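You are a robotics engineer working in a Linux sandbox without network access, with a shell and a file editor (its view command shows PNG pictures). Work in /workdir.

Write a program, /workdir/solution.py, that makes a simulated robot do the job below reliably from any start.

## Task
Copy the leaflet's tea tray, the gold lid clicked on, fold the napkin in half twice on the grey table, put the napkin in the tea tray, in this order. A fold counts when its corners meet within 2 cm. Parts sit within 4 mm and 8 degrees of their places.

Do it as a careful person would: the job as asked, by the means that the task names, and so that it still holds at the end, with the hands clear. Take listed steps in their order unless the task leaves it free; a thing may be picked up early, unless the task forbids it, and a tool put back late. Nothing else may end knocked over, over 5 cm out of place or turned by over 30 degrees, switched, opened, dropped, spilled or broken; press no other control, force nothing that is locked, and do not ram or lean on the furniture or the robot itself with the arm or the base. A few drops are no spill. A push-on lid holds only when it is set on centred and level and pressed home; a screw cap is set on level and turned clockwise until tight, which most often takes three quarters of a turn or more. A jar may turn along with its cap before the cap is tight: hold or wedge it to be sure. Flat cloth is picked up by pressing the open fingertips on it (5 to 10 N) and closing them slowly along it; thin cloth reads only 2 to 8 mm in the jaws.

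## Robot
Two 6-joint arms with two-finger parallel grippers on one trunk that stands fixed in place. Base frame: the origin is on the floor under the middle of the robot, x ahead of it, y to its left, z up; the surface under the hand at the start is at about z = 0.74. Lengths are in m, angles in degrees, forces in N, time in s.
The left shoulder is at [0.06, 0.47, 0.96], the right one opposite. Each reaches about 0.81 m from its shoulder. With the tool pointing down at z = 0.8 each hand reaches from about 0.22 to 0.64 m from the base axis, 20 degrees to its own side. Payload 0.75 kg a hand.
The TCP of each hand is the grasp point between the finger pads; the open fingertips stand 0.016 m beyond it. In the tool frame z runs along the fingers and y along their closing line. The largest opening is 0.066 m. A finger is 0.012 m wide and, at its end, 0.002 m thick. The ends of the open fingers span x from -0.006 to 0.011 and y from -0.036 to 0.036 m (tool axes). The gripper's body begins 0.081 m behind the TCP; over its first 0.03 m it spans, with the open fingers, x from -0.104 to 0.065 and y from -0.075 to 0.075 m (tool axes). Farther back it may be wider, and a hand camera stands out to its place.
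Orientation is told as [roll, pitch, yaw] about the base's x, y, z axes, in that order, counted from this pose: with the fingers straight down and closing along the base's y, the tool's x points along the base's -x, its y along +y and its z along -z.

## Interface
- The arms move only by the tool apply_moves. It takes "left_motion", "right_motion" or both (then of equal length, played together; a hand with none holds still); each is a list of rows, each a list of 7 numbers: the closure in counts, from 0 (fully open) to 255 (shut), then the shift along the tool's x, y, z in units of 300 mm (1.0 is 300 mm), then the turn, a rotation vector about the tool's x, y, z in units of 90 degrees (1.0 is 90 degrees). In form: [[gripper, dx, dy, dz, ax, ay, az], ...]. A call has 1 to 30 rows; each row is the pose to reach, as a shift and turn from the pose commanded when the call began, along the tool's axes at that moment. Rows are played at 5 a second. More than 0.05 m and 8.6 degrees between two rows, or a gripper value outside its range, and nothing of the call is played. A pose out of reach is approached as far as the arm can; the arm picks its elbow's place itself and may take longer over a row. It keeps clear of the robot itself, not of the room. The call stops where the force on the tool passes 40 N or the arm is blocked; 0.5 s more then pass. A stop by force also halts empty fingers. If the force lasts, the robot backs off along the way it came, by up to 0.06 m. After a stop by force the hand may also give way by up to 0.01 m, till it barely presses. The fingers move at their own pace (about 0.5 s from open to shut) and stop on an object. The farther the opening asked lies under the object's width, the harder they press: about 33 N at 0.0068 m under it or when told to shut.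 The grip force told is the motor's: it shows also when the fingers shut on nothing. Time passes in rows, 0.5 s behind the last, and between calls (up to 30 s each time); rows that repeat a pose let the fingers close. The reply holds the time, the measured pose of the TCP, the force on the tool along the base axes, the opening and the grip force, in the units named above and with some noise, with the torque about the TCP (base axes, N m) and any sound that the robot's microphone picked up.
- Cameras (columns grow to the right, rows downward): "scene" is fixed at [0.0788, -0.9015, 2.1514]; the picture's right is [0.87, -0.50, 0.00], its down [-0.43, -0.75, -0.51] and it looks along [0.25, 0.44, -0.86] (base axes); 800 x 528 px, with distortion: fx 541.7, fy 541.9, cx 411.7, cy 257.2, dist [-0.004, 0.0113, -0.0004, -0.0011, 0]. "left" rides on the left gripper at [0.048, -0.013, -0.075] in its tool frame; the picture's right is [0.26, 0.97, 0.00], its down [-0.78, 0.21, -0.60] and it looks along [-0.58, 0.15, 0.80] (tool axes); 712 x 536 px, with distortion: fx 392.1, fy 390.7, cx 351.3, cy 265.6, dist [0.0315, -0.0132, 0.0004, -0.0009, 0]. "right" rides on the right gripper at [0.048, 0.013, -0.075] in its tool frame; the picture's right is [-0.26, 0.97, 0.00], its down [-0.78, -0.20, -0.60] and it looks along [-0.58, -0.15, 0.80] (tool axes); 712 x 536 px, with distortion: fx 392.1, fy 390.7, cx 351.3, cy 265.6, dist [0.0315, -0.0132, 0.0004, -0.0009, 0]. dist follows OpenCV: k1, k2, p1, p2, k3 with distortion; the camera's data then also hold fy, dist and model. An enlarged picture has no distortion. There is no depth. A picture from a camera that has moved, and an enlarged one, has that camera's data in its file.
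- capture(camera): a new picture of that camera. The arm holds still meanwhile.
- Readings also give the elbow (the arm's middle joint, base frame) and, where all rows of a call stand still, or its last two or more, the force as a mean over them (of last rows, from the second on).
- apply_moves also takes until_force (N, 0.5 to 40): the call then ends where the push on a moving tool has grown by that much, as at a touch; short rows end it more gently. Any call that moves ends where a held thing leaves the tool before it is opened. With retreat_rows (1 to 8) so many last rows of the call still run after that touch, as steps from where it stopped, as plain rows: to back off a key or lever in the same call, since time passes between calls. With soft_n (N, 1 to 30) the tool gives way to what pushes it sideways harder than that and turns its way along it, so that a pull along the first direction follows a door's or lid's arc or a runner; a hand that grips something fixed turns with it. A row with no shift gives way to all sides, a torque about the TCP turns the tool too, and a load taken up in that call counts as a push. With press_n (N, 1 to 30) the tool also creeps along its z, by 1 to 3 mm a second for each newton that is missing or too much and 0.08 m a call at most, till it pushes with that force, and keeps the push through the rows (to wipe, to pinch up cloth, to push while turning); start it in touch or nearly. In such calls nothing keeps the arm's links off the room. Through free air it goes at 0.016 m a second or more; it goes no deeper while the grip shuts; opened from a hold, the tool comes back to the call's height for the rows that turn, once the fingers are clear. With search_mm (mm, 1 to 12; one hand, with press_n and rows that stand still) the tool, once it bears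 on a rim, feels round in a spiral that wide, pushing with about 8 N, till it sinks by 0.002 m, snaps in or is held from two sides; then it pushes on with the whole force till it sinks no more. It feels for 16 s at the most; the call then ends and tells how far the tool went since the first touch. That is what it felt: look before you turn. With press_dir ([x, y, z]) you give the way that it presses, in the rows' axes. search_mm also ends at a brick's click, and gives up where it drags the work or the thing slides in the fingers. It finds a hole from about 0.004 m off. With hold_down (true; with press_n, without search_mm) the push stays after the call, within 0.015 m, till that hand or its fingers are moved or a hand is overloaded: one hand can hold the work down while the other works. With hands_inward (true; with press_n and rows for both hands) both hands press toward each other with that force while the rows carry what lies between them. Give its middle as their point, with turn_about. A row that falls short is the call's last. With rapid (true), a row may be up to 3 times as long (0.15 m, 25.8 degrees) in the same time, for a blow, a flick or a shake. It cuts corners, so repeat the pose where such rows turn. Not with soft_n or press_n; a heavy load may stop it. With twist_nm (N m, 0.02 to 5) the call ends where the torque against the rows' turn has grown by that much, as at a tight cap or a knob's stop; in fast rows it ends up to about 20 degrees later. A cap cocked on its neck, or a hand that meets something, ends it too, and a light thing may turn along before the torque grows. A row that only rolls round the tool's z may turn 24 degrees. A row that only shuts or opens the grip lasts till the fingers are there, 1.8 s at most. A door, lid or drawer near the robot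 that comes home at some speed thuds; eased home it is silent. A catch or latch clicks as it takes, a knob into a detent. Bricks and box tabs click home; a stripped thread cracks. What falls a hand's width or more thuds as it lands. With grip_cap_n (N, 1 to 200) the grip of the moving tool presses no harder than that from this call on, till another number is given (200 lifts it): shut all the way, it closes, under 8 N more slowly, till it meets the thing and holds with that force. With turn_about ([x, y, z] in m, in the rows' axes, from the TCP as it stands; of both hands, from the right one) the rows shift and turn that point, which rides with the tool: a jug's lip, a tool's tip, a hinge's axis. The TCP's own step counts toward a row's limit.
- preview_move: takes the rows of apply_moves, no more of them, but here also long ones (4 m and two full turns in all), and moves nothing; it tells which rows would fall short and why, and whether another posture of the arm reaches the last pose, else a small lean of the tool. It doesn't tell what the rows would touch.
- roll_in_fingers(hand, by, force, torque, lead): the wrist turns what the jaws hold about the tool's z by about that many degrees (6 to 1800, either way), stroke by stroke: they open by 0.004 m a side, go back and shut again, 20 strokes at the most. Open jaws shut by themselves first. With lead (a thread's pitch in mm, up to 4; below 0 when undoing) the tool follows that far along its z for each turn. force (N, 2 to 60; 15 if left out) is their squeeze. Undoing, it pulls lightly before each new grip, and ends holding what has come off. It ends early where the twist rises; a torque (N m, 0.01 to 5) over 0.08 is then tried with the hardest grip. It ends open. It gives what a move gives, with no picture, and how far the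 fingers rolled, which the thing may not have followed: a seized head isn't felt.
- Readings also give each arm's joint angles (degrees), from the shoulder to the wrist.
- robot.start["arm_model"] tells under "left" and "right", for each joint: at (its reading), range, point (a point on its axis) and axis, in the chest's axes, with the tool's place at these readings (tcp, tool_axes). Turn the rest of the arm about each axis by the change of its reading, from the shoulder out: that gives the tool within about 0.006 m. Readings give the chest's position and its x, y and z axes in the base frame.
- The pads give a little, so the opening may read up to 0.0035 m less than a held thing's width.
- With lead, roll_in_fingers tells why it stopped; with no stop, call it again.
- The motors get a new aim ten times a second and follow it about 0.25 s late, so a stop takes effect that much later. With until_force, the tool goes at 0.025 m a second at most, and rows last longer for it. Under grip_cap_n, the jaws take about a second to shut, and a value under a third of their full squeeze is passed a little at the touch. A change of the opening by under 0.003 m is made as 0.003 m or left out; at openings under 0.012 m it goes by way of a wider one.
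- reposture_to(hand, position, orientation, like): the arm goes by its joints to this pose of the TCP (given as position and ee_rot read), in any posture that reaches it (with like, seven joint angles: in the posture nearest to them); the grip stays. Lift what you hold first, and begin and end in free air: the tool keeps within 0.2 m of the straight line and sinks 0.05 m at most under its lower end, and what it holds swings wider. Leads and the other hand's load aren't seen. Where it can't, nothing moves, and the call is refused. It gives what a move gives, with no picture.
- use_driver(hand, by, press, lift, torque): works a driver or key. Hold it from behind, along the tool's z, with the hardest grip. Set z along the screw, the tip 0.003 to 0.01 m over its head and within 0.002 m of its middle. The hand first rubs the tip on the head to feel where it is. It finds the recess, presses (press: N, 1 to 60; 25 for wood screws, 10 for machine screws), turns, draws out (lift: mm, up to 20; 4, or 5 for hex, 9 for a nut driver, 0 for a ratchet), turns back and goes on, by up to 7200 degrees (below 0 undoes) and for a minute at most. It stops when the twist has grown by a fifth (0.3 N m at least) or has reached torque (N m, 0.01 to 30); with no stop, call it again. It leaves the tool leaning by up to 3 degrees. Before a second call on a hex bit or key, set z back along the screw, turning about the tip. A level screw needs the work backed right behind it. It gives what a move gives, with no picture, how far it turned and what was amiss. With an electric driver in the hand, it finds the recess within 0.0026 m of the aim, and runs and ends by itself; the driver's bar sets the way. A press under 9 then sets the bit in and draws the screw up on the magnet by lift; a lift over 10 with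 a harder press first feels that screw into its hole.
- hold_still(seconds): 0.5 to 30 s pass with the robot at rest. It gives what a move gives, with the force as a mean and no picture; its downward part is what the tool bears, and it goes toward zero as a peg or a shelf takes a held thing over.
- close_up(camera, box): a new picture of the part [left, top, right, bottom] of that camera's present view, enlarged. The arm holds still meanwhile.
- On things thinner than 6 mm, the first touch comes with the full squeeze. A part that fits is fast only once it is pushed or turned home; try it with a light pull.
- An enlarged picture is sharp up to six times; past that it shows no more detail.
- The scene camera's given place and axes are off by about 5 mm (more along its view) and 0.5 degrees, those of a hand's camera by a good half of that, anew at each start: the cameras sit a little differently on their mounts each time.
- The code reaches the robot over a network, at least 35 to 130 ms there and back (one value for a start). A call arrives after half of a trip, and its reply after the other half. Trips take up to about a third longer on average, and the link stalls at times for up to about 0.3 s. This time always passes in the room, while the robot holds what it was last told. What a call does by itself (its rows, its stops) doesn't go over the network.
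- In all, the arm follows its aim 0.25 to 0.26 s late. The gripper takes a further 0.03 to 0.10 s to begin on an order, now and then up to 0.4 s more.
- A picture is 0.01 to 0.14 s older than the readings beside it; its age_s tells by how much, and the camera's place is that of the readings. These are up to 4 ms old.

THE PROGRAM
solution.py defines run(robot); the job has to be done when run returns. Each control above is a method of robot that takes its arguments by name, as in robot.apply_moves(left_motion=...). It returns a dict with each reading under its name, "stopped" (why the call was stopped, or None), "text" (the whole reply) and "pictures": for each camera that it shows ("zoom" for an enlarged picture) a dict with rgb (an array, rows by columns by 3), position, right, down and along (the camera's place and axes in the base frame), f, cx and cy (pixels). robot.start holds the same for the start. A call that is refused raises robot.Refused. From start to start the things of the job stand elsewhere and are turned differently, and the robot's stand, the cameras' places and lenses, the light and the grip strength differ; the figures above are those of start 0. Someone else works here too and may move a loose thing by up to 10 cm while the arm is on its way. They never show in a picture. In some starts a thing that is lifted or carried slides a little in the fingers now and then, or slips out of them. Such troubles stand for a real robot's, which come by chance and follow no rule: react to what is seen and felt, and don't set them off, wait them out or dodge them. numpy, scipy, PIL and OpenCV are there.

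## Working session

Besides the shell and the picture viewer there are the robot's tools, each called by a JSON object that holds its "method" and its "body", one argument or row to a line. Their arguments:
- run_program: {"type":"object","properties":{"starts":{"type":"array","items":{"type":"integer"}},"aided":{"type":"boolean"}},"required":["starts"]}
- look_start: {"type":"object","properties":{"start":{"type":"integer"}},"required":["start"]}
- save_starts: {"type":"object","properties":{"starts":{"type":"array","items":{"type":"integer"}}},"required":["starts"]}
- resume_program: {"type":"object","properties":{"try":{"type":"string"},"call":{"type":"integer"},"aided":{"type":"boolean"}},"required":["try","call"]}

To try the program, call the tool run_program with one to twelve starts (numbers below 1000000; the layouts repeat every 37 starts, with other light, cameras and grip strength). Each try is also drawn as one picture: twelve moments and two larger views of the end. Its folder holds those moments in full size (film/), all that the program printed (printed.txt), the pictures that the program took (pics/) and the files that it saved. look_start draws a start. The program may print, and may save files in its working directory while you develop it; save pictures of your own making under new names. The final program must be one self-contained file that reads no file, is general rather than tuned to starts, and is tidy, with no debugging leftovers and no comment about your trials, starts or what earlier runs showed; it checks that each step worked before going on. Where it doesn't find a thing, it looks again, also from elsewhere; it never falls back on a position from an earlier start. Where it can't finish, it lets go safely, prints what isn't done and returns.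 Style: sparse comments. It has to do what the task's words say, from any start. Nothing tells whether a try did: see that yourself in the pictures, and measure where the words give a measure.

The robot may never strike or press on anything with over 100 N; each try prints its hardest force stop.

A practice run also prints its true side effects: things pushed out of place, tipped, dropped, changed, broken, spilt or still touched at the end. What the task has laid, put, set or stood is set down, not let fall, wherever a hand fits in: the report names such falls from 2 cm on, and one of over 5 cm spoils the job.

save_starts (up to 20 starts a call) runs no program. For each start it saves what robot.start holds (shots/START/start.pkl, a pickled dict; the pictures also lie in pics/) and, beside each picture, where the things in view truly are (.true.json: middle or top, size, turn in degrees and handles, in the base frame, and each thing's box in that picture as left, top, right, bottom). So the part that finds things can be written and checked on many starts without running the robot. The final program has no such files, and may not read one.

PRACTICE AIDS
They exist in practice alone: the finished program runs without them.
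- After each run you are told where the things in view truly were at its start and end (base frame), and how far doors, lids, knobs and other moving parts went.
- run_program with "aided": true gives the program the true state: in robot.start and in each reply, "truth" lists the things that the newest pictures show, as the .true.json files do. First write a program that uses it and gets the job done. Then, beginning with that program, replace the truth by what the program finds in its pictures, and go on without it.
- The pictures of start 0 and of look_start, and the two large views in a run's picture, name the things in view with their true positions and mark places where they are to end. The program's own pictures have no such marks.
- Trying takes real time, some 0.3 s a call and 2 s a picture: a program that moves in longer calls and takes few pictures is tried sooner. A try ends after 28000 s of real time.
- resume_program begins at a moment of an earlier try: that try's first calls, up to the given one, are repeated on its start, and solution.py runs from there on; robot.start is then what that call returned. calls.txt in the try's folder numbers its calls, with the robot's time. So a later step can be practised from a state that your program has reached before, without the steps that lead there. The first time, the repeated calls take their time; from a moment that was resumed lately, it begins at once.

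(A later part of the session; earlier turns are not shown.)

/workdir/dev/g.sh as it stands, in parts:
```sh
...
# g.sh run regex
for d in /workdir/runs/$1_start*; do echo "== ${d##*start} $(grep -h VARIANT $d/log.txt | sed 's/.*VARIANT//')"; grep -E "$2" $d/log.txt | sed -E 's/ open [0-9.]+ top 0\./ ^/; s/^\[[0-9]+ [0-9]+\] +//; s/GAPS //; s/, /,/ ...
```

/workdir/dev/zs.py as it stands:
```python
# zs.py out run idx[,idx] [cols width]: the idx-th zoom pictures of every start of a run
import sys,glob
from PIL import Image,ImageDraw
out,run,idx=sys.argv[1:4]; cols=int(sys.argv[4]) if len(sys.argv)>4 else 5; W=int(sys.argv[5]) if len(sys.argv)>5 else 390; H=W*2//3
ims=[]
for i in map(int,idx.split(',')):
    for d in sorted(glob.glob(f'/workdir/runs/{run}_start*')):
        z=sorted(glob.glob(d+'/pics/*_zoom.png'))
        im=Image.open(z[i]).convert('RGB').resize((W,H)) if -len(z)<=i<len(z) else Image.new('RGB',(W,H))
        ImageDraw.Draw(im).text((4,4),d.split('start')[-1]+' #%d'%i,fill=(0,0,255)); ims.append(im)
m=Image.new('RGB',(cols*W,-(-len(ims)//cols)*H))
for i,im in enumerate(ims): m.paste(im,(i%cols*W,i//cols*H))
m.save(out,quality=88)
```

View /workdir/dev/n050.jpg

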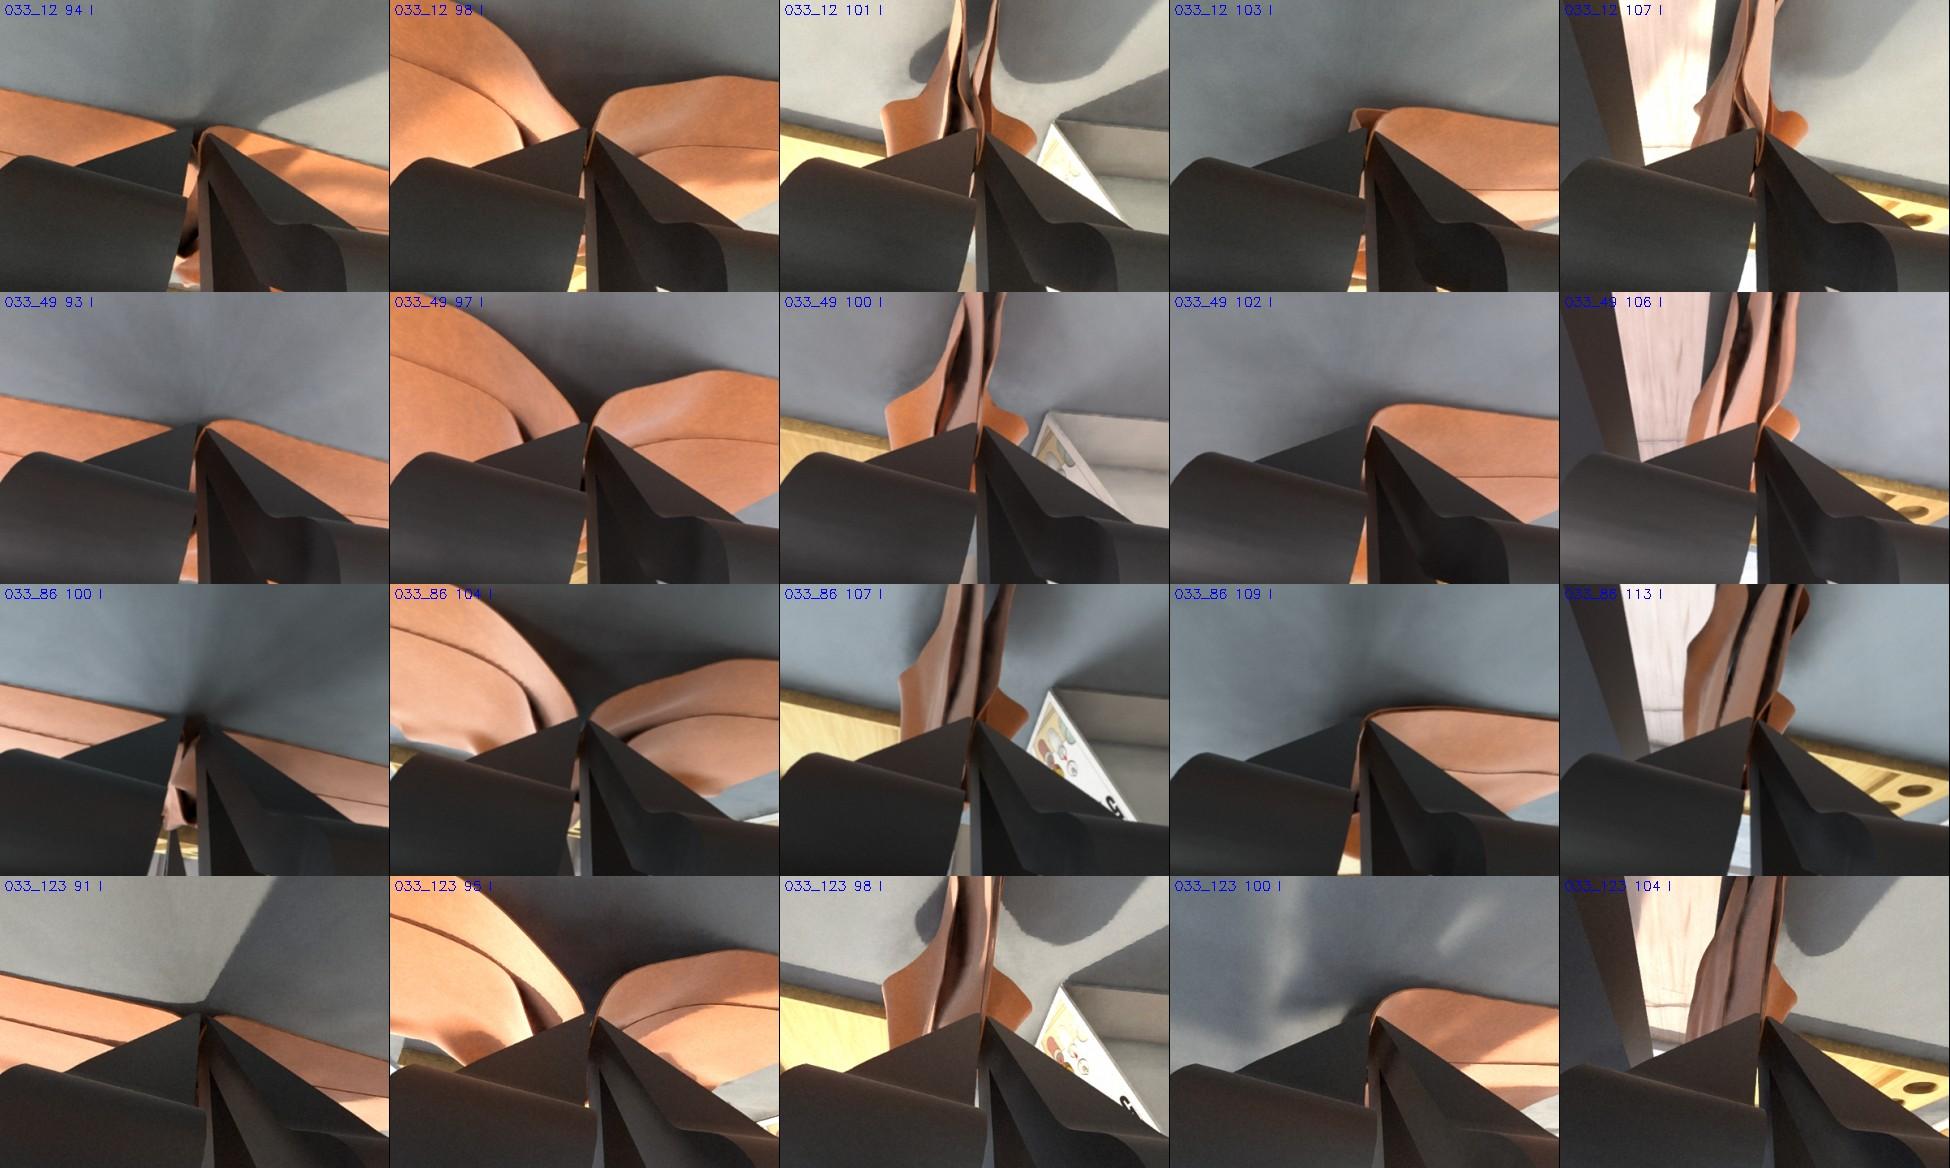

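```bash
cd /workdir; for r in 021 023 024 025 026 027 029 030; do echo "#### $r"; for d in runs/${r}_start*; do echo "$(echo ${d##*start}) $(grep -h VARIANT $d/log.txt | sed 's/.*VARIANT//' | cut -c1-42) | $(grep -E 'FOLD 2.*GAPS' $d/log.txt | head -1 | sed -E 's/.*GAPS //; s/, /,/g; s/ open.*//')"; done; done
```

```text
#### 021
12  | [[62,26,0],[60,14,0],[-9,-33,0],[-11,-45,0]]
123  | [[54,-43,0],[58,16,0],[5,-135,0],[9,-76,0]]
160  | [[67,-1,3],[21,7,0],[19,-82,0],[-27,-74,-3]]
197  | [[176,-86,0],[127,20,0],[34,-122,0],[-15,-16,0]]
234  | [[88,-23,1],[100,-6,0],[-19,-29,0],[-7,-12,-1]]
271  | [[91,-41,-10],[88,-37,0],[0,-11,-11],[-3,-7,-1]]
49  | [[75,-56,0],[67,21,0],[-30,-149,0],[-38,-72,0]]
86  | [[164,13,0],[114,46,1],[36,-59,-1],[-14,-26,0]]
#### 023
12  F 14 lean 0 in 0.026 nin 0.012 step 0.01  | [[106,-61,0],[98,-3,0],[0,-47,-1],[-8,11,-1]]
123  F 14 lean 0 in 0.026 nin 0.012 step 0.01  | [[88,-46,0],[131,4,1],[8,-88,-1],[51,-38,0]]
160  F 9 lean 6 in 0.042 nin 0.012 step 0.0052 | [[101,-72,-11],[129,1,0],[-40,-58,-12],[-12,15,-1]]
197  F 14 lean 0 in 0.034 nin 0.012 step 0.01  | [[109,-64,0],[87,9,0],[8,-48,0],[-14,25,0]]
234  F 9 lean 6 in 0.034 nin 0.018 step 0.0052 | [[119,-66,1],[100,21,0],[6,-66,0],[-13,21,-1]]
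271  F 14 lean 6 in 0.026 nin 0.018 step 0.01  | [[156,-70,0],[145,56,0],[-13,-109,0],[-24,17,0]]
49  F 9 lean 0 in 0.034 nin 0.018 step 0.0052 | [[114,-70,1],[73,-6,0],[47,-52,0],[6,12,-1]]
86  F 14 lean 6 in 0.026 nin 0.018 step 0.01  | [[62,-51,1],[53,-27,0],[-2,-10,0],[-11,14,-1]]
#### 024
12  lean 25 nin 0.012 in 0.014 sweep 0.03 0.0 | [[-1,-19,0],[10,1,0],[-12,-55,0],[-1,-35,0]]
123  lean 33 nin 0.009 in 0.014 sweep 0.024 0. | [[9,-3,0],[7,1,0],[8,-43,0],[6,-39,0]]
160  lean 25 nin 0.012 in 0.02 sweep 0.03 0.02 | [[-5,-19,0],[-16,58,0],[22,-111,0],[11,-34,0]]
197  lean 33 nin 0.009 in 0.014 sweep 0.024 0. | [[2,-14,0],[10,2,0],[-8,-51,0],[0,-35,0]]
234  lean 25 nin 0.009 in 0.02 sweep 0.03 0.02 | [[-2,-14,0],[13,2,0],[-7,-59,0],[8,-43,0]]
271  lean 25 nin 0.009 in 0.02 sweep 0.024 0.0 | [[-6,2,-1],[71,-24,-1],[-42,-93,0],[35,-119,0]]
49  lean 33 nin 0.012 in 0.014 sweep 0.03 0.0 | [[9,-33,0],[8,1,0],[-12,-54,0],[-13,-20,0]]
86  lean 33 nin 0.012 in 0.014 sweep 0.03 0.0 | [[120,39,0],[64,-4,-1],[45,-64,0],[-11,-107,-1]]
#### 025
12  nin 0.006 centre 0.0 depth 0.014 roll 0 [ | [[13,0,0],[4,1,-1],[22,-34,0],[13,-33,-1]]
123  nin 0.009 centre -0.003 depth 0.014 roll  | [[13,-2,0],[-1,1,0],[15,-39,0],[1,-36,0]]
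160  nin 0.006 centre -0.003 depth 0.02 roll 0 | [[15,4,0],[-1,1,-1],[29,-29,0],[13,-32,-1]]
197  nin 0.009 centre 0.0 depth 0.014 roll 12  | [[14,-4,0],[-2,1,0],[16,-40,0],[0,-35,0]]
234  nin 0.009 centre 0.0 depth 0.02 roll 0 [( | [[16,0,0],[3,1,0],[14,-38,0],[1,-37,0]]
271  nin 0.006 centre 0.003 depth 0.014 roll 1 | [[11,-1,0],[3,1,-1],[19,-33,0],[11,-31,-1]]
308  nin 0.006 centre 0.0 depth 0.014 roll 12  | [[13,-4,0],[-1,5,-1],[18,-44,0],[4,-35,-1]]
345  nin 0.009 centre -0.003 depth 0.014 roll  | [[33,-18,0],[8,1,0],[9,-35,0],[-16,-16,0]]
49  nin 0.006 centre -0.003 depth 0.02 roll 0 | [[6,-5,0],[-23,22,1],[39,-32,-1],[10,-5,0]]
86  nin 0.009 centre 0.003 depth 0.02 roll 12 | [[11,2,0],[-2,11,0],[14,-49,0],[1,-40,0]]
#### 026
12  speed 0.05 depth 0.034 roll 2.5 | [[21,5,0],[7,8,0],[34,-15,0],[20,-12,0]]
123  speed 0.03 depth 0.045 roll 4.0 | [[13,3,-1],[-5,13,1],[23,-13,-3],[5,-3,-1]]
160  speed 0.014 depth 0.034 roll 4.0 | [[-2,-20,0],[11,56,0],[2,-82,0],[15,-6,0]]
197  speed 0.03 depth 0.034 roll 0.0 | [[5,-8,0],[-10,8,1],[14,-19,-1],[-1,-3,0]]
234  speed 0.05 depth 0.034 roll 4.0 | [[15,1,0],[-6,18,1],[27,-19,-1],[6,-2,0]]
271  speed 0.014 depth 0.034 roll 0.0 | [[7,-6,2],[0,18,0],[23,-53,0],[16,-29,-2]]
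308  speed 0.05 depth 0.04 roll 4.0 | [[12,2,-1],[3,19,0],[14,-17,-2],[5,0,-1]]
345  speed 0.08 depth 0.045 roll 4.0 | [[17,1,1],[7,30,0],[9,-29,0],[-1,0,-1]]
49  speed 0.05 depth 0.04 roll 2.5 | [[16,-4,1],[1,5,0],[23,-9,0],[8,0,-1]]
86  speed 0.08 depth 0.045 roll 2.5 | [[18,2,1],[3,13,0],[13,-11,0],[-2,0,-1]]
#### 027
12  in 0.016 lp 6 h1 0.018 depth 0.04 roll 1. | [[16,0,-2],[-19,28,0],[38,-29,-3],[3,-1,-1]]
123  in 0.016 lp 6 h1 0.03 depth 0.04 roll 1.5 | [[14,2,0],[-23,15,1],[42,-13,-1],[5,0,0]]
160  in 0.026 lp -4 h1 0.018 depth 0.04 roll 2 | [[15,-3,0],[8,20,0],[50,-25,0],[43,-2,0]]
197  in 0.026 lp 6 h1 0.03 depth 0.04 roll 2.5 | [[7,0,-1],[-3,47,1],[16,-52,-2],[6,-5,0]]
234  in 0.008 lp 6 h1 0.018 depth 0.045 roll 2 | [[31,12,1],[-35,78,0],[67,-62,0],[1,4,-1]]
271  in 0.016 lp 6 h1 0.03 depth 0.04 roll 1.5 | [[234,123,0],[186,34,0],[20,-5,0],[-28,-94,0]]
308  in 0.008 lp -4 h1 0.018 depth 0.04 roll 2 | [[243,39,45],[259,22,0],[-3,-31,0],[13,-48,-45]]
345  in 0.008 lp -4 h1 0.018 depth 0.04 roll 2 | [[21,5,0],[3,10,0],[17,-10,0],[-1,-5,0]]
49  in 0.026 lp 6 h1 0.03 depth 0.04 roll 2.5 | [[290,50,15],[190,17,0],[32,-32,0],[-68,-65,-15]]
86  in 0.016 lp -4 h1 0.018 depth 0.045 roll  | [[12,-11,0],[11,39,0],[3,-53,-1],[2,-3,-1]]
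#### 029
12  op 0.058 e 0.0045 F 11 side 0.017 sweep 0 | [[-10,-5,-1],[-156,-110,-29],[-54,-11,28],[-200,-116,0]]
123  op 0.058 e 0.0045 F 7 side 0.017 sweep 0. | [[16,-42,0],[10,-8,2],[-81,-40,6],[-87,-6,8]]
160  op 0.058 e 0.0045 F 7 side 0.028 sweep 0. | [[-17,-1,0],[-6,-4,0],[-91,-12,4],[-80,-15,4]]
197  op 0.058 e 0.0045 F 11 side 0.017 sweep 0 | [[-13,-4,0],[-10,-18,5],[-86,-12,4],[-83,-26,9]]
234  op 0.034 e 0.0045 F 7 side 0.028 sweep 0. | [[-25,1,0],[-296,35,-38],[-22,0,38],[-293,34,0]]
271  op 0.058 e 0.0045 F 11 side 0.028 sweep 0 | [[-2,-19,0],[-75,-44,0],[-61,-16,11],[-134,-41,11]]
308  op 0.058 e 0.0045 F 11 side 0.017 sweep 0 | [[-10,-5,0],[-135,-103,-4],[-90,-18,4],[-215,-116,0]]
345  op 0.058 e 0.0045 F 11 side 0.028 sweep 0 | [[-9,-4,0],[-3,-6,-9],[-63,-10,12],[-57,-12,3]]
49  op 0.058 e 0.0045 F 7 side 0.017 sweep 0. | [[-8,-5,0],[-90,-55,1],[-100,-25,2],[-182,-75,3]]
86  op 0.058 e 0.0045 F 7 side 0.017 sweep 0. | [[-11,-5,0],[0,-9,-1],[-103,-2,5],[-92,-6,4]]
#### 030
12  e 0.0035 F 7 sweep 0.03 FS 6 | [[-11,-3,-1],[-24,11,4],[-15,23,7],[-28,37,12]]
123  e 0.0035 F 10 sweep 0.03 FS 6 | [[4,-11,-1],[-6,-6,13],[-14,7,9],[-24,12,23]]
160  e 0.002 F 7 sweep 0.03 FS 3 | [[-3,-10,-1],[-6,-7,0],[-4,-1,6],[-7,2,7]]
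197  e 0.002 F 7 sweep 0 FS 6 | [[-2,-11,-1],[-42,-204,7],[-15,-1,9],[-55,-194,17]]
234  e 0.002 F 7 sweep 0.03 FS 6 | [[7,-14,-1],[-11,-6,3],[2,10,5],[-16,18,9]]
271  e 0.002 F 7 sweep 0.03 FS 3 | [[-9,-11,-1],[0,-10,1],[-8,18,4],[1,19,6]]
308  e 0.0035 F 10 sweep 0 FS 6 | [[-11,-8,0],[-58,0,-3],[-53,86,11],[-100,94,8]]
345  e 0.002 F 10 sweep 0.03 FS 3 | [[-6,-11,-1],[-94,-94,-2],[-1,0,7],[-89,-83,6]]
49  e 0.002 F 10 sweep 0.03 FS 6 | [[-8,-10,-1],[-14,-4,-3],[-4,-8,6],[-10,-2,4]]
86  e 0.0035 F 10 sweep 0.03 FS 3 | [[-4,-13,0],[-26,-15,12],[24,12,10],[2,10,22]]
```

```bash
cd /workdir; f=runs/026_start12/solution.py; n=$(grep -n "^def zlay" $f | cut -d: -f1); awk -v n=$n 'NR>n+21' $f | cut -c1-250; cat runs/026_start308/log.txt | cut -c1-170 | tail -32
```

```text
def press(arms,force):
    aim={a:a.pressing_aim(force[a]) for a in arms}
    return play({a:list(np.linspace(a.aim,aim[a],4)[1:])+[aim[a]] for a in arms})
def shut(robot,arms,op,force,shift=None,step=.0052):
    for _ in range(5):
        press(arms,force); w0=max(a.read('opening') for a in arms)
        ws=np.r_[np.linspace(w0,.014,2+int(max(w0-.014,0)/step))[1:] if w0>.018 else [],0]
        rows={a.side+'_motion':[[float(255*(1-w/.066)),*(np.zeros(3) if shift is None else forward(a.side,a.aim)[1].T@shift*(w0-w)/2/.3).tolist(),0,0,0] for w in ws] for a in arms}
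        r=arms[0].note(robot.apply_moves(**rows))
        if not r['stopped']: break
        for a in arms: a.guess_aim(); a.open_to(min(x.read('opening') for x in arms))
    for a in arms:
        a.open_to(0)
        if shift is not None: p,ax=forward(a.side,a.aim); a.aim=inverse(a.side,p+shift*w0/2,ax)
def mpinch(robot,P,AX,op,force,z=CLOTH_Z,shift=None,step=.0052):
    arms=list(P)
    for a in arms: a.open_to(op)
    go(arms,[{a:(at(P[a],z+.03),AX[a]) for a in arms},{a:(at(P[a],z+.009),AX[a]) for a in arms}],.015)
    for a in arms: a.settle(at(P[a],z+.007)-AX[a]@PINCH,AX[a],.0012,2)
    go(arms,[{a:(at(P[a],CLOTH_Z+.002),AX[a]) for a in arms}],.003)
    shut(robot,arms,op,force if isinstance(force,dict) else {a:force for a in arms},shift,step)
    for a in arms: st(a,'PINCH',at(P[a],CLOTH_Z)); a.floor=tips(a)[2]-.001-.005*abs(AX[a][2,0])
    arms[0].look(); nap(robot,'  pinched'); gaps(robot,'  pinched')
    T={a:tips(a)[:2] for a in arms}
    go(arms,[{a:(at(T[a],CLOTH_Z+.02),AX[a]) for a in arms}],.006)
    for a in arms: a.resync()
    return T

def lay(robot,arms,end,AX,back,L,prof,speed,tilt,tag,sweep=.024):
    n=np.cross(at(back,0),UP); prof=np.array(prof+[(L,.014+.004*(tag=='2'))])
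    def one(a,s,z,t=0): return tilted(a,at(end[a]+(L-s)*back,a.floor+z),turn(n*np.radians(t))@AX[a],back,True)
    def pose(s,z,t=0): return {a:one(a,s,z,t) for a in arms}
    go(arms,[pose(0,prof[0,1]+.02),pose(0,prof[0,1])],.012)
    if tag=='2':
        zoom_at(robot,at(end[arms[0]]+.15*back+.07*X,.82),.13); gaps(robot,tag+' hang'); nap(robot,'  ')
    else: arms[0].look(); nap(robot,'  1 hang')
    for a in arms: say(a,'  hang')
    run=np.r_[0,np.cumsum(norm(np.diff(prof,axis=0)))]; k=int(np.ceil((run[-1]-.012)/speed))
    d=np.r_[np.linspace(0,run[-1]-.012,k+1)[1:],run[-1]-.003,run[-1]]
    ps=[pose(np.interp(x,run,prof[:,0]),np.interp(x,run,prof[:,1]),tilt*max(2*x/run[-1]-1,0)) for x in d]
    aims={a:a.aims_for([a.drawn_in(p[a][0]-p[a][1]@PINCH,p[a][1]) for p in ps]) for a in arms}
    t0=arms[0].readings['time']
    r=arms[0].note(robot.apply_moves(**{a.side+'_motion':[a.row_for(q) for q in aims[a]] for a in arms},rapid=True))
    LOG('  lay rows',len(ps),'time',round(r['time']-t0,2))
    for a in arms:
        a.aim=aims[a][-1]
        if r['stopped']: a.guess_aim()
    for a in arms[:1+(tag=='2')]: a.look(); say(a,'  laid')
    gaps(robot,tag+' laid')
    for a in arms: a.open_to(.018)
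    play({a:[a.aim] for a in arms})
    go(arms,[pose(L+sweep,.018+.006*(tag=='2'),tilt),pose(L+sweep+.004,.04)],.008)
    for a in arms: a.open_to(.066); a.resync()
def tilted(a,T,ax,d,quiet=False):
    n=np.cross(UP,at(d,0))
    for t in sorted(range(-60,61,1),key=abs):
        r=turn(n*np.radians(t))@ax
        if a.reaches(T-r@PINCH,r,.004): return T,r
    LOG('   no tilt reaches',a.side,T.round(3))
    return T,ax
def outline_from(b,arm,points,heading,o=None):
    pts=np.c_[points,[CLOTH_Z]*len(points)]; mid=pts.mean(0); view=arm.view; best=None
    room=cv2.distanceTransform(view.clear.astype(np.uint8),cv2.DIST_L2,3)
    for distance in (.16,.2,.25,.3,.36,.42):
        for sw in range(-120,121,15):
            pose=b.view_pose(arm,mid,distance,sw)
            if not pose: continue
            eye,axes=compose(pose,arm.camera); local=(pts-eye)@axes
            spots=np.clip(local[:,:2]/np.maximum(local[:,2:],.01)*view.f+view.centre,0,np.array(room.shape[::-1])-1).astype(int)
            margin=(room[spots[:,1],spots[:,0]]*norm(local)/view.f).min()
            cost=max(.025-margin,0)*200+(norm(local)/unit(eye-pts)[:,2]).max()*5+abs(arm.bearing(mid)+sw-heading)/150
            if best is None or cost<best[0]: best=cost,pose,distance,sw,margin
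    LOG('  view',arm.side,best[2:])
    arm.open_to(.066); b.travel(arm,best[1]); arm.resync(); o=o or Outline(b); o.add(arm.look()); return o
def refine(o,cs,mid):
    out=[]
    for c in cs:
        near=o.rim[norm(o.rim-c)<.04]; f=near[np.argmax(near@(c-mid))] if len(near) else None
        if f is not None and len(o.unseen) and np.any(norm(o.unseen-f)<.008): f=None
        LOG('  corner',None if f is None else ((f-c)*1000).round()); out.append(c if f is None else f)
    return np.array(out)


def fold1(robot,b,speed,xe=.47,y0=.078,centre=0):
    N=Napkin(b); R,L=b.right,b.left
    c=N.survey([(.45,.1),(.45,-.1)]).corners(); LOG('corners',(c*1000).round().tolist()); nap(robot,'truth')
    u=unit(c[1]+c[2]-c[0]-c[3]); v=np.array([-u[1],u[0]]); hd=np.degrees(np.arctan2(u[1],u[0]))
    arms=[R,L]; S={R:1,L:-1}; C={R:c[:2],L:c[2:]}; P={}
    AX={a:hand_axes(hd+S[a]*90,14) for a in arms}
    b.park(L); b.park(R)
    for a in arms: C[a]=refine(outline_from(b,a,C[a],hd+S[a]*90),C[a],c.mean(0)); P[a]=C[a].mean(0)+S[a]*.015*v
    skew=(C[R][1]-C[R][0]+C[L][0]-C[L][1])@unit(P[L]-P[R])/2; LOG('skew',skew)
    T=mpinch(robot,P,AX,.053,7); half=norm(T[L]-T[R])/2
    go(arms,[{a:tilted(a,at(T[a],.74+HANG+.03),AX[a],X) for a in arms}],.012)
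    lay(robot,arms,{a:np.array([xe,y0-S[a]*half]) for a in arms},{a:hand_axes(S[a]*90,14) for a in arms},-X,.215,[(0,.165),(.085,.151),(.125,.122),(.17,.072)],speed,8,'1')
    b.park(R); b.park(L); mid=np.array([xe-.07,y0]); zoom_at(robot,at(mid,.75),.16); gaps(robot,'FOLD 1'); nap(robot,'  ')
    o=outline_from(b,R,mid+box_corners((-.086,-.172),(.086,-.02)),30); b.park(R); outline_from(b,L,mid+box_corners((-.086,-.02),(.086,.172)),0,o)
    c=o.corners(); LOG('corners',(c*1000).round().tolist(),'unseen',len(o.unseen))
    v=unit(c[2]+c[3]-c[0]-c[1]); u=np.array([v[1],-v[0]]); hd=np.degrees(np.arctan2(u[1],u[0]))
    m=(c[1]+c[2])/2; band=(o.rim[abs((o.rim-m)@v)<.03]-m)@u; far=np.median(band[band>-.08]); near=np.median(band[band<-.08]); LOG('  edges',far,near)
    ends=(o.rim[abs((o.rim-m)@u-near-.02)<.015]-m)@v; side=(ends.max()+ends.min())/2+centre; LOG('  side',side)
    return m+u*near+v*side,m+u*far,u,v,hd

def main(robot):
    b=prepare(robot); R,L=b.right,b.left; arms=[R,L]; S={R:1,L:-1}
    rng=np.random.default_rng(int(abs(robot.start['pictures'].get('scene',{'position':[.1]})['position'][0])*1e4)+7)
    lean=33; ninset=.0075; inset=.016; centre=0; sweep2=.02
    depth=rng.choice([.034,.04,.045]); roll=rng.choice([0,2.5,4]); op=.053
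    speed=rng.choice([.014,.03,.05,.08])
    LOG('VARIANT speed',speed,'depth',depth,'roll',roll)
    near,far,u,v,hd=fold1(robot,b,speed,centre=centre)
    P={R:near+u*ninset,L:far-u*inset}; AX={R:hand_axes(hd,lean),L:hand_axes(hd,6)}; LOG('P',[(P[a]*1000).round() for a in arms])
    for a in (L,R): b.travel(a,(at(P[a],.80)-AX[a]@PINCH,AX[a])); a.resync(); a.look()
    T=mpinch(robot,P,AX,op,{R:7,L:9},CLOTH_Z+.008); half=norm(T[L]-T[R])/2; mid=(T[L]+T[R])/2
    go(arms,[{a:(at(T[a],.785),AX[a]) for a in arms}],.012)
    go(arms,[{a:tilted(a,at(T[a]+.02*Y,.74+HANG+.035),AX[a],Y) for a in arms}],.012)
    lay(robot,arms,{a:np.array([mid[0]-S[a]*half,-.045]) for a in arms},{R:hand_axes(0,lean),L:hand_axes(0,8)},Y,.225,[(0,.166),(.085,.152),(.125,.125),(.17,.075)],speed,0,'2',sweep=sweep2)
    go(arms,[{a:(tips(a)+[0,-S[a]*.05,.03],a.pose()[1]) for a in arms}],.02)
    b.park(R); b.park(L); mid=np.array([mid[0],.025]); zoom_at(robot,at(mid,.75),.11); gaps(robot,'FOLD 2'); nap(robot,'  ')
    transfer(robot,b,mid,depth,roll)
def transfer(robot,b,mid,depth,tilt,lift=.04):
    R=b.right
    o=outline_from(b,R,mid+box_corners((-.1,-.1),(.1,.1)),60); c=o.corners(); LOG('corners',(c*1000).round().tolist(),'unseen',len(o.unseen))
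    u=unit(c[1]-c[0]); v=np.array([-u[1],u[0]]); hd=np.degrees(np.arctan2(u[1],u[0])); E=(c[0]+c[1])/2
    band=(o.rim[abs((o.rim-E)@u)<.02]-E)@v; E=E+v*np.median(band[band<.08]); op=depth+.016
    ax=turn(at(u,0)*np.radians(tilt))@hand_axes(hd,10)
    P=at(E+(depth-op/2)*v,CLOTH_Z+.003); R.open_to(op)
    b.travel(R,(P+.05*UP-ax@PINCH,ax)); R.resync(); R.look()
    go([R],[{R:(P+.016*UP,ax)}],.012); R.settle(P+.012*UP-ax@PINCH,ax,.0012,2); go([R],[{R:(P+.001*UP,ax)}],.003)
    press([R],{R:5}); R.look(); say(R,'  pressed'); gaps(robot,'3 pressed')
    p0,a0=forward(R.side,R.aim); n=11; rows=[]; inner=tips(R)[:2]+v*op/2
    for t in np.arange(0,n+1)/n:
        rows.append([float(255*(1-op*(1-t)/.066)),*(a0.T@at(v,0)*(op/2-.002)*min(t+1.5/n,1)/.3).tolist(),0,0,0])
    R.grip=255.; R.feel(rows); say(R,'PINCH 3'); LOG('  inner moved',((tips(R)[:2]+v*R.read('opening')/2-inner)*1000).round(1)); R.look(); gaps(robot,'3 pinched'); T=tips(R)[:2]
    go([R],[{R:(at(T,.76),ax)}],.008); R.resync()
    go([R],[{R:(at(T-.01*v,.74+lift),ax)}],.012); R.look(); say(R,'  half'); zoom_at(robot,at(mid,.76),.11); gaps(robot,'3 half')
    basin=b.tray.place[:2]-.043*X; rim=b.tray.place[1]+.15; end=basin-Y*(.105-depth); roll=lambda t:turn(np.radians([t,0,0]))@hand_axes(0,10); ax=roll(max(tilt,15))
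    go([R],[{R:(np.array([basin[0],min(rim+.03,T[1]-.05),.74+lift]),ax)},{R:(np.array([basin[0],rim-.06,.745+lift]),ax)}],.01); R.look(); zoom_at(robot,np.array([basin[0],rim,.76]),.12); gaps(robot,'3 rim')
    go([R],[{R:(at(end+.04*Y,.746+lift*.8),ax)},{R:(at(end,.76),roll(30))}],.01); R.look(); gaps(robot,'3 laid')
    R.set_opening(.018); go([R],[{R:(at(end-depth*Y,.775),roll(30))},{R:(at(end-(depth+.01)*Y,.82),roll(20))}],.008)
    R.open_to(.066); R.move((R.pose()[0]+[0,-.05,.1],R.pose()[1])); R.look(); zoom_at(robot,at(basin,.75),.12); gaps(robot,'END'); nap(robot,'  ')
[53 100]   view left (0.42, 30, np.float64(0.03884101525724093))
[55 103] corners [[332.0, -94.0], [496.0, -92.0], [494.0, 244.0], [326.0, 254.0]] unseen 0
[55 103]   edges -0.0050113531560552795 -0.1747658247083129
[55 103]   side 0.005800772848082655
[55 103] P [array([328.,  80.]), array([474.,  76.])]
[65 131] PINCH right off [1.7 1.1 2.9] roll -0.2 op 0.0068 [0.5, 2.1, 11.9]
[65 131] PINCH left off [ 1.  -2.1  0.5] roll -0.0 op 0.0061 [1.1, -2.1, 13.8]
[66 131]   pinched [[326, 233, 741], [322, -69, 741], [326, -75, 741], [331, 226, 741]] 0.43 0.783 {}
[66 131]   pinched GAPS [[5, -7, 0], [4, -6, 0], [-4, -302, 0], [-5, -301, 0]] open 0.43 top 0.783
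[71 141] 2 hang GAPS [[11, -1, -6], [6, 0, -13], [10, -30, 5], [5, -29, -2]] open 0.1 top 0.922
[71 141]    [[317, 198, 756], [327, 168, 761], [333, 168, 748], [328, 197, 750]] 0.1 0.922 {}
[71 141]   hang right tips [331.0, 180.0, 906.0] open 0.0036 F [0.1, 0.4, 2.3] roll 27.8
[71 141]   hang left tips [476.0, 182.0, 907.0] open 0.0018 F [1.0, -0.6, 1.7] roll 0.0
[72 144]   lay rows 8 time 2.4
[73 144]   laid right tips [330.0, -45.0, 757.0] open 0.0032 F [0.0, 0.7, 2.0] roll 0.2
[74 144]   laid left tips [477.0, -46.0, 763.0] open 0.0018 F [5.4, -6.9, -0.3] roll -19.6
[74 144] 2 laid GAPS [[12, 2, 0], [3, 18, 0], [14, -17, -1], [5, -1, -1]] open 0.24 top 0.778
[80 155] FOLD 2 GAPS [[12, 2, -1], [3, 19, 0], [14, -17, -2], [5, 0, -1]] open 0.27 top 0.774
[80 155]    [[332, 100, 743], [346, 83, 741], [349, 102, 741], [344, 102, 742]] 0.27 0.774 {}
[80 155]   view right (0.42, 45, np.float64(0.023260832376710033))
[82 159] corners [[324.0, -62.0], [492.0, -58.0], [510.0, 74.0], [334.0, 102.0]] unseen 0
[90 171]   pressed right tips [407.0, -59.0, 743.0] open 0.0558 F [-1.2, -0.4, 8.9] roll 3.9
[90 171] 3 pressed GAPS [[12, 2, -1], [3, 19, 0], [14, -17, -2], [5, 0, -1]] open 0.27 top 0.774
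[91 174] PINCH 3 right tips [412.0, -41.0, 744.0] open 0.0079 F [-3.2, -5.6, 10.1] roll 3.6
[91 174]   inner moved [ 5.6 -6.1]
[92 174] 3 pinched GAPS [[12, 7, -1], [3, 18, 0], [15, -12, -2], [6, -1, -1]] open 0.26 top 0.775
[96 178]   half right tips [411.0, -52.0, 779.0] open 0.0018 F [3.7, 6.2, -2.3] roll 3.8
[97 178] 3 half GAPS [[11, 8, -1], [3, 18, 0], [14, -11, -2], [6, -1, -1]] open 0.25 top 0.794
[100 183] 3 rim GAPS [[12, 12, -1], [2, 18, 0], [15, -7, -2], [5, -1, -1]] open 0.25 top 0.798
[102 188] 3 laid GAPS [[13, 15, -1], [4, 18, 0], [15, -3, -2], [6, 0, -1]] open 0.28 top 0.779
[107 194] END GAPS [[13, 15, -1], [4, 18, 0], [15, -4, -2], [6, -1, -1]] open 0.28 top 0.779
[107 194]    [[307, -191, 749], [322, -195, 747], [326, -177, 747], [320, -176, 748]] 0.28 0.779 {}
```

```bash
cd /workdir; ls runs/026_start12/pics | grep zoom; python dev/zs.py dev/n051.jpg 026 1 5 390
```

```text
062_zoom.json
062_zoom.png
089_zoom.json
089_zoom.png
100_zoom.json
100_zoom.png
119_zoom.json
119_zoom.png
123_zoom.json
123_zoom.png
131_zoom.json
131_zoom.png
```

View /workdir/dev/n051.jpg

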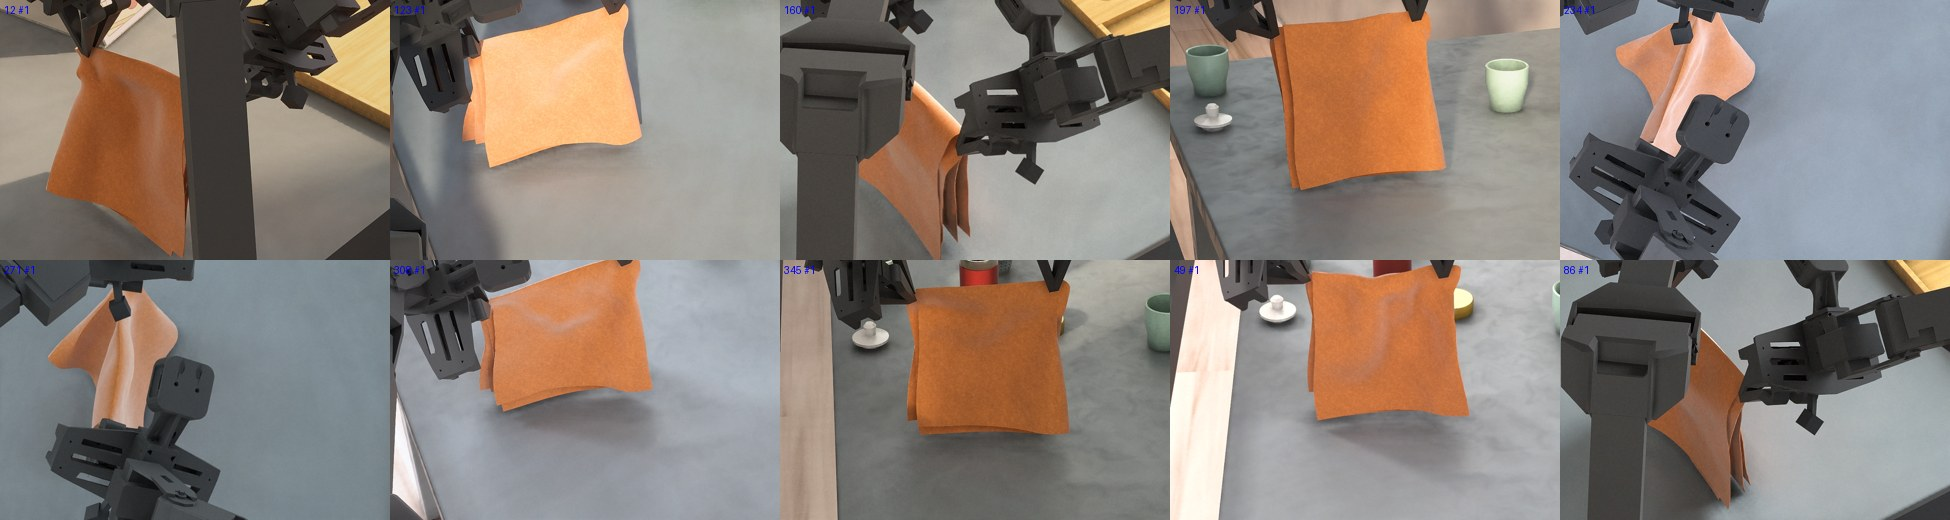

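```bash
cd /workdir; ls; ls src dev runs | head -200; wc -l src/*.py
```

```text
dev
pics
runs
shots
solution.py
src
start0
dev:
base0.py
cl.py
cloth0.py
data.py
e1.py
e10.py
e11.py
e12.py
e13.py
e14.py
e15.py
e2.pkl
e2.py
e20.py
e21.py
e22.py
e3.py
e4.pkl
e4.py
e5.py
e6.pkl
e6.py
e7.py
e8.py
e9.pkl
e9.py
fg.py
fg2.py
fg3.py
fit0.pkl
fit0.py
fr.py
fr2.py
fr3.py
g.sh
kin.py
lab.py
leaf.py
m.jpg
m1.jpg
m1.py
m2.jpg
m2.py
m3.jpg
m3.py
m4.py
mk.sh
mock.py
mont.py
n001.jpg
n002.jpg
n003.jpg
n004.jpg
n005.jpg
n006.jpg
n007.jpg
n008.jpg
n009.jpg
n010.jpg
n011.jpg
n012.jpg
n013.jpg
n014.jpg
n015.jpg
n016.jpg
n017.jpg
n018.jpg
n019.jpg
n020.jpg
n021.jpg
n022.jpg
n023.jpg
n024.jpg
n025.jpg
n026.jpg
n027.jpg
n028.jpg
n029.jpg
n030.jpg
n031.jpg
n032.jpg
n033.jpg
n034.jpg
n035.jpg
n036.jpg
n037.jpg
n038.jpg
n039.jpg
n040.jpg
n041.jpg
n042.jpg
n043.jpg
n044.jpg
n045.jpg
n046.jpg
n047.jpg
n048.jpg
n049.jpg
n050.jpg
n051.jpg
old
ov0.jpg
ov1.jpg
ov2.jpg
ov3.jpg
ov4.jpg
ov5.jpg
ov6.jpg
overview.py
overview.txt
pk.py
prof.py
pt.py
q.py
rec.py
stats.py
t_a2.py
t_b2.py
t_cl.py
t_ctl.py
t_data.py
t_e.py
t_fold.py
t_m.py
t_m1.py
t_mid.py
t_n.py
t_p.py
t_pinch.py
t_q.py
t_r.py
t_s.py
t_t.py
t_tray.py
t_u.py
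t_v.py
t_w.py
t_x.py
t_y.py
t_z.py
tx.py
util.py
v0.py
zs.py

runs:
002_start1
004_start1
005_start1
006_start12
006_start3
007_start16
007_start27
008_start1
008_start27
009_start12
009_start15
009_start16
009_start18
009_start2
009_start26
009_start7
009_start9
010_start1
010_start15
010_start2
010_start9
011_start1
011_start15
011_start2
012_start1
012_start15
012_start2
012_start27
013_start12
013_start23
013_start25
013_start6
014_start12
014_start23
014_start25
014_start6
016_start123
016_start160
016_start197
016_start234
016_start271
016_start49
016_start86
017_start12
017_start123
017_start160
017_start197
017_start234
017_start271
017_start49
017_start86
018_start12
018_start123
  111 src/a_kin.py
  380 src/b_see.py
  244 src/c_arm.py
  409 src/d_job.py
  355 src/e_cloth.py
 1499 total
```

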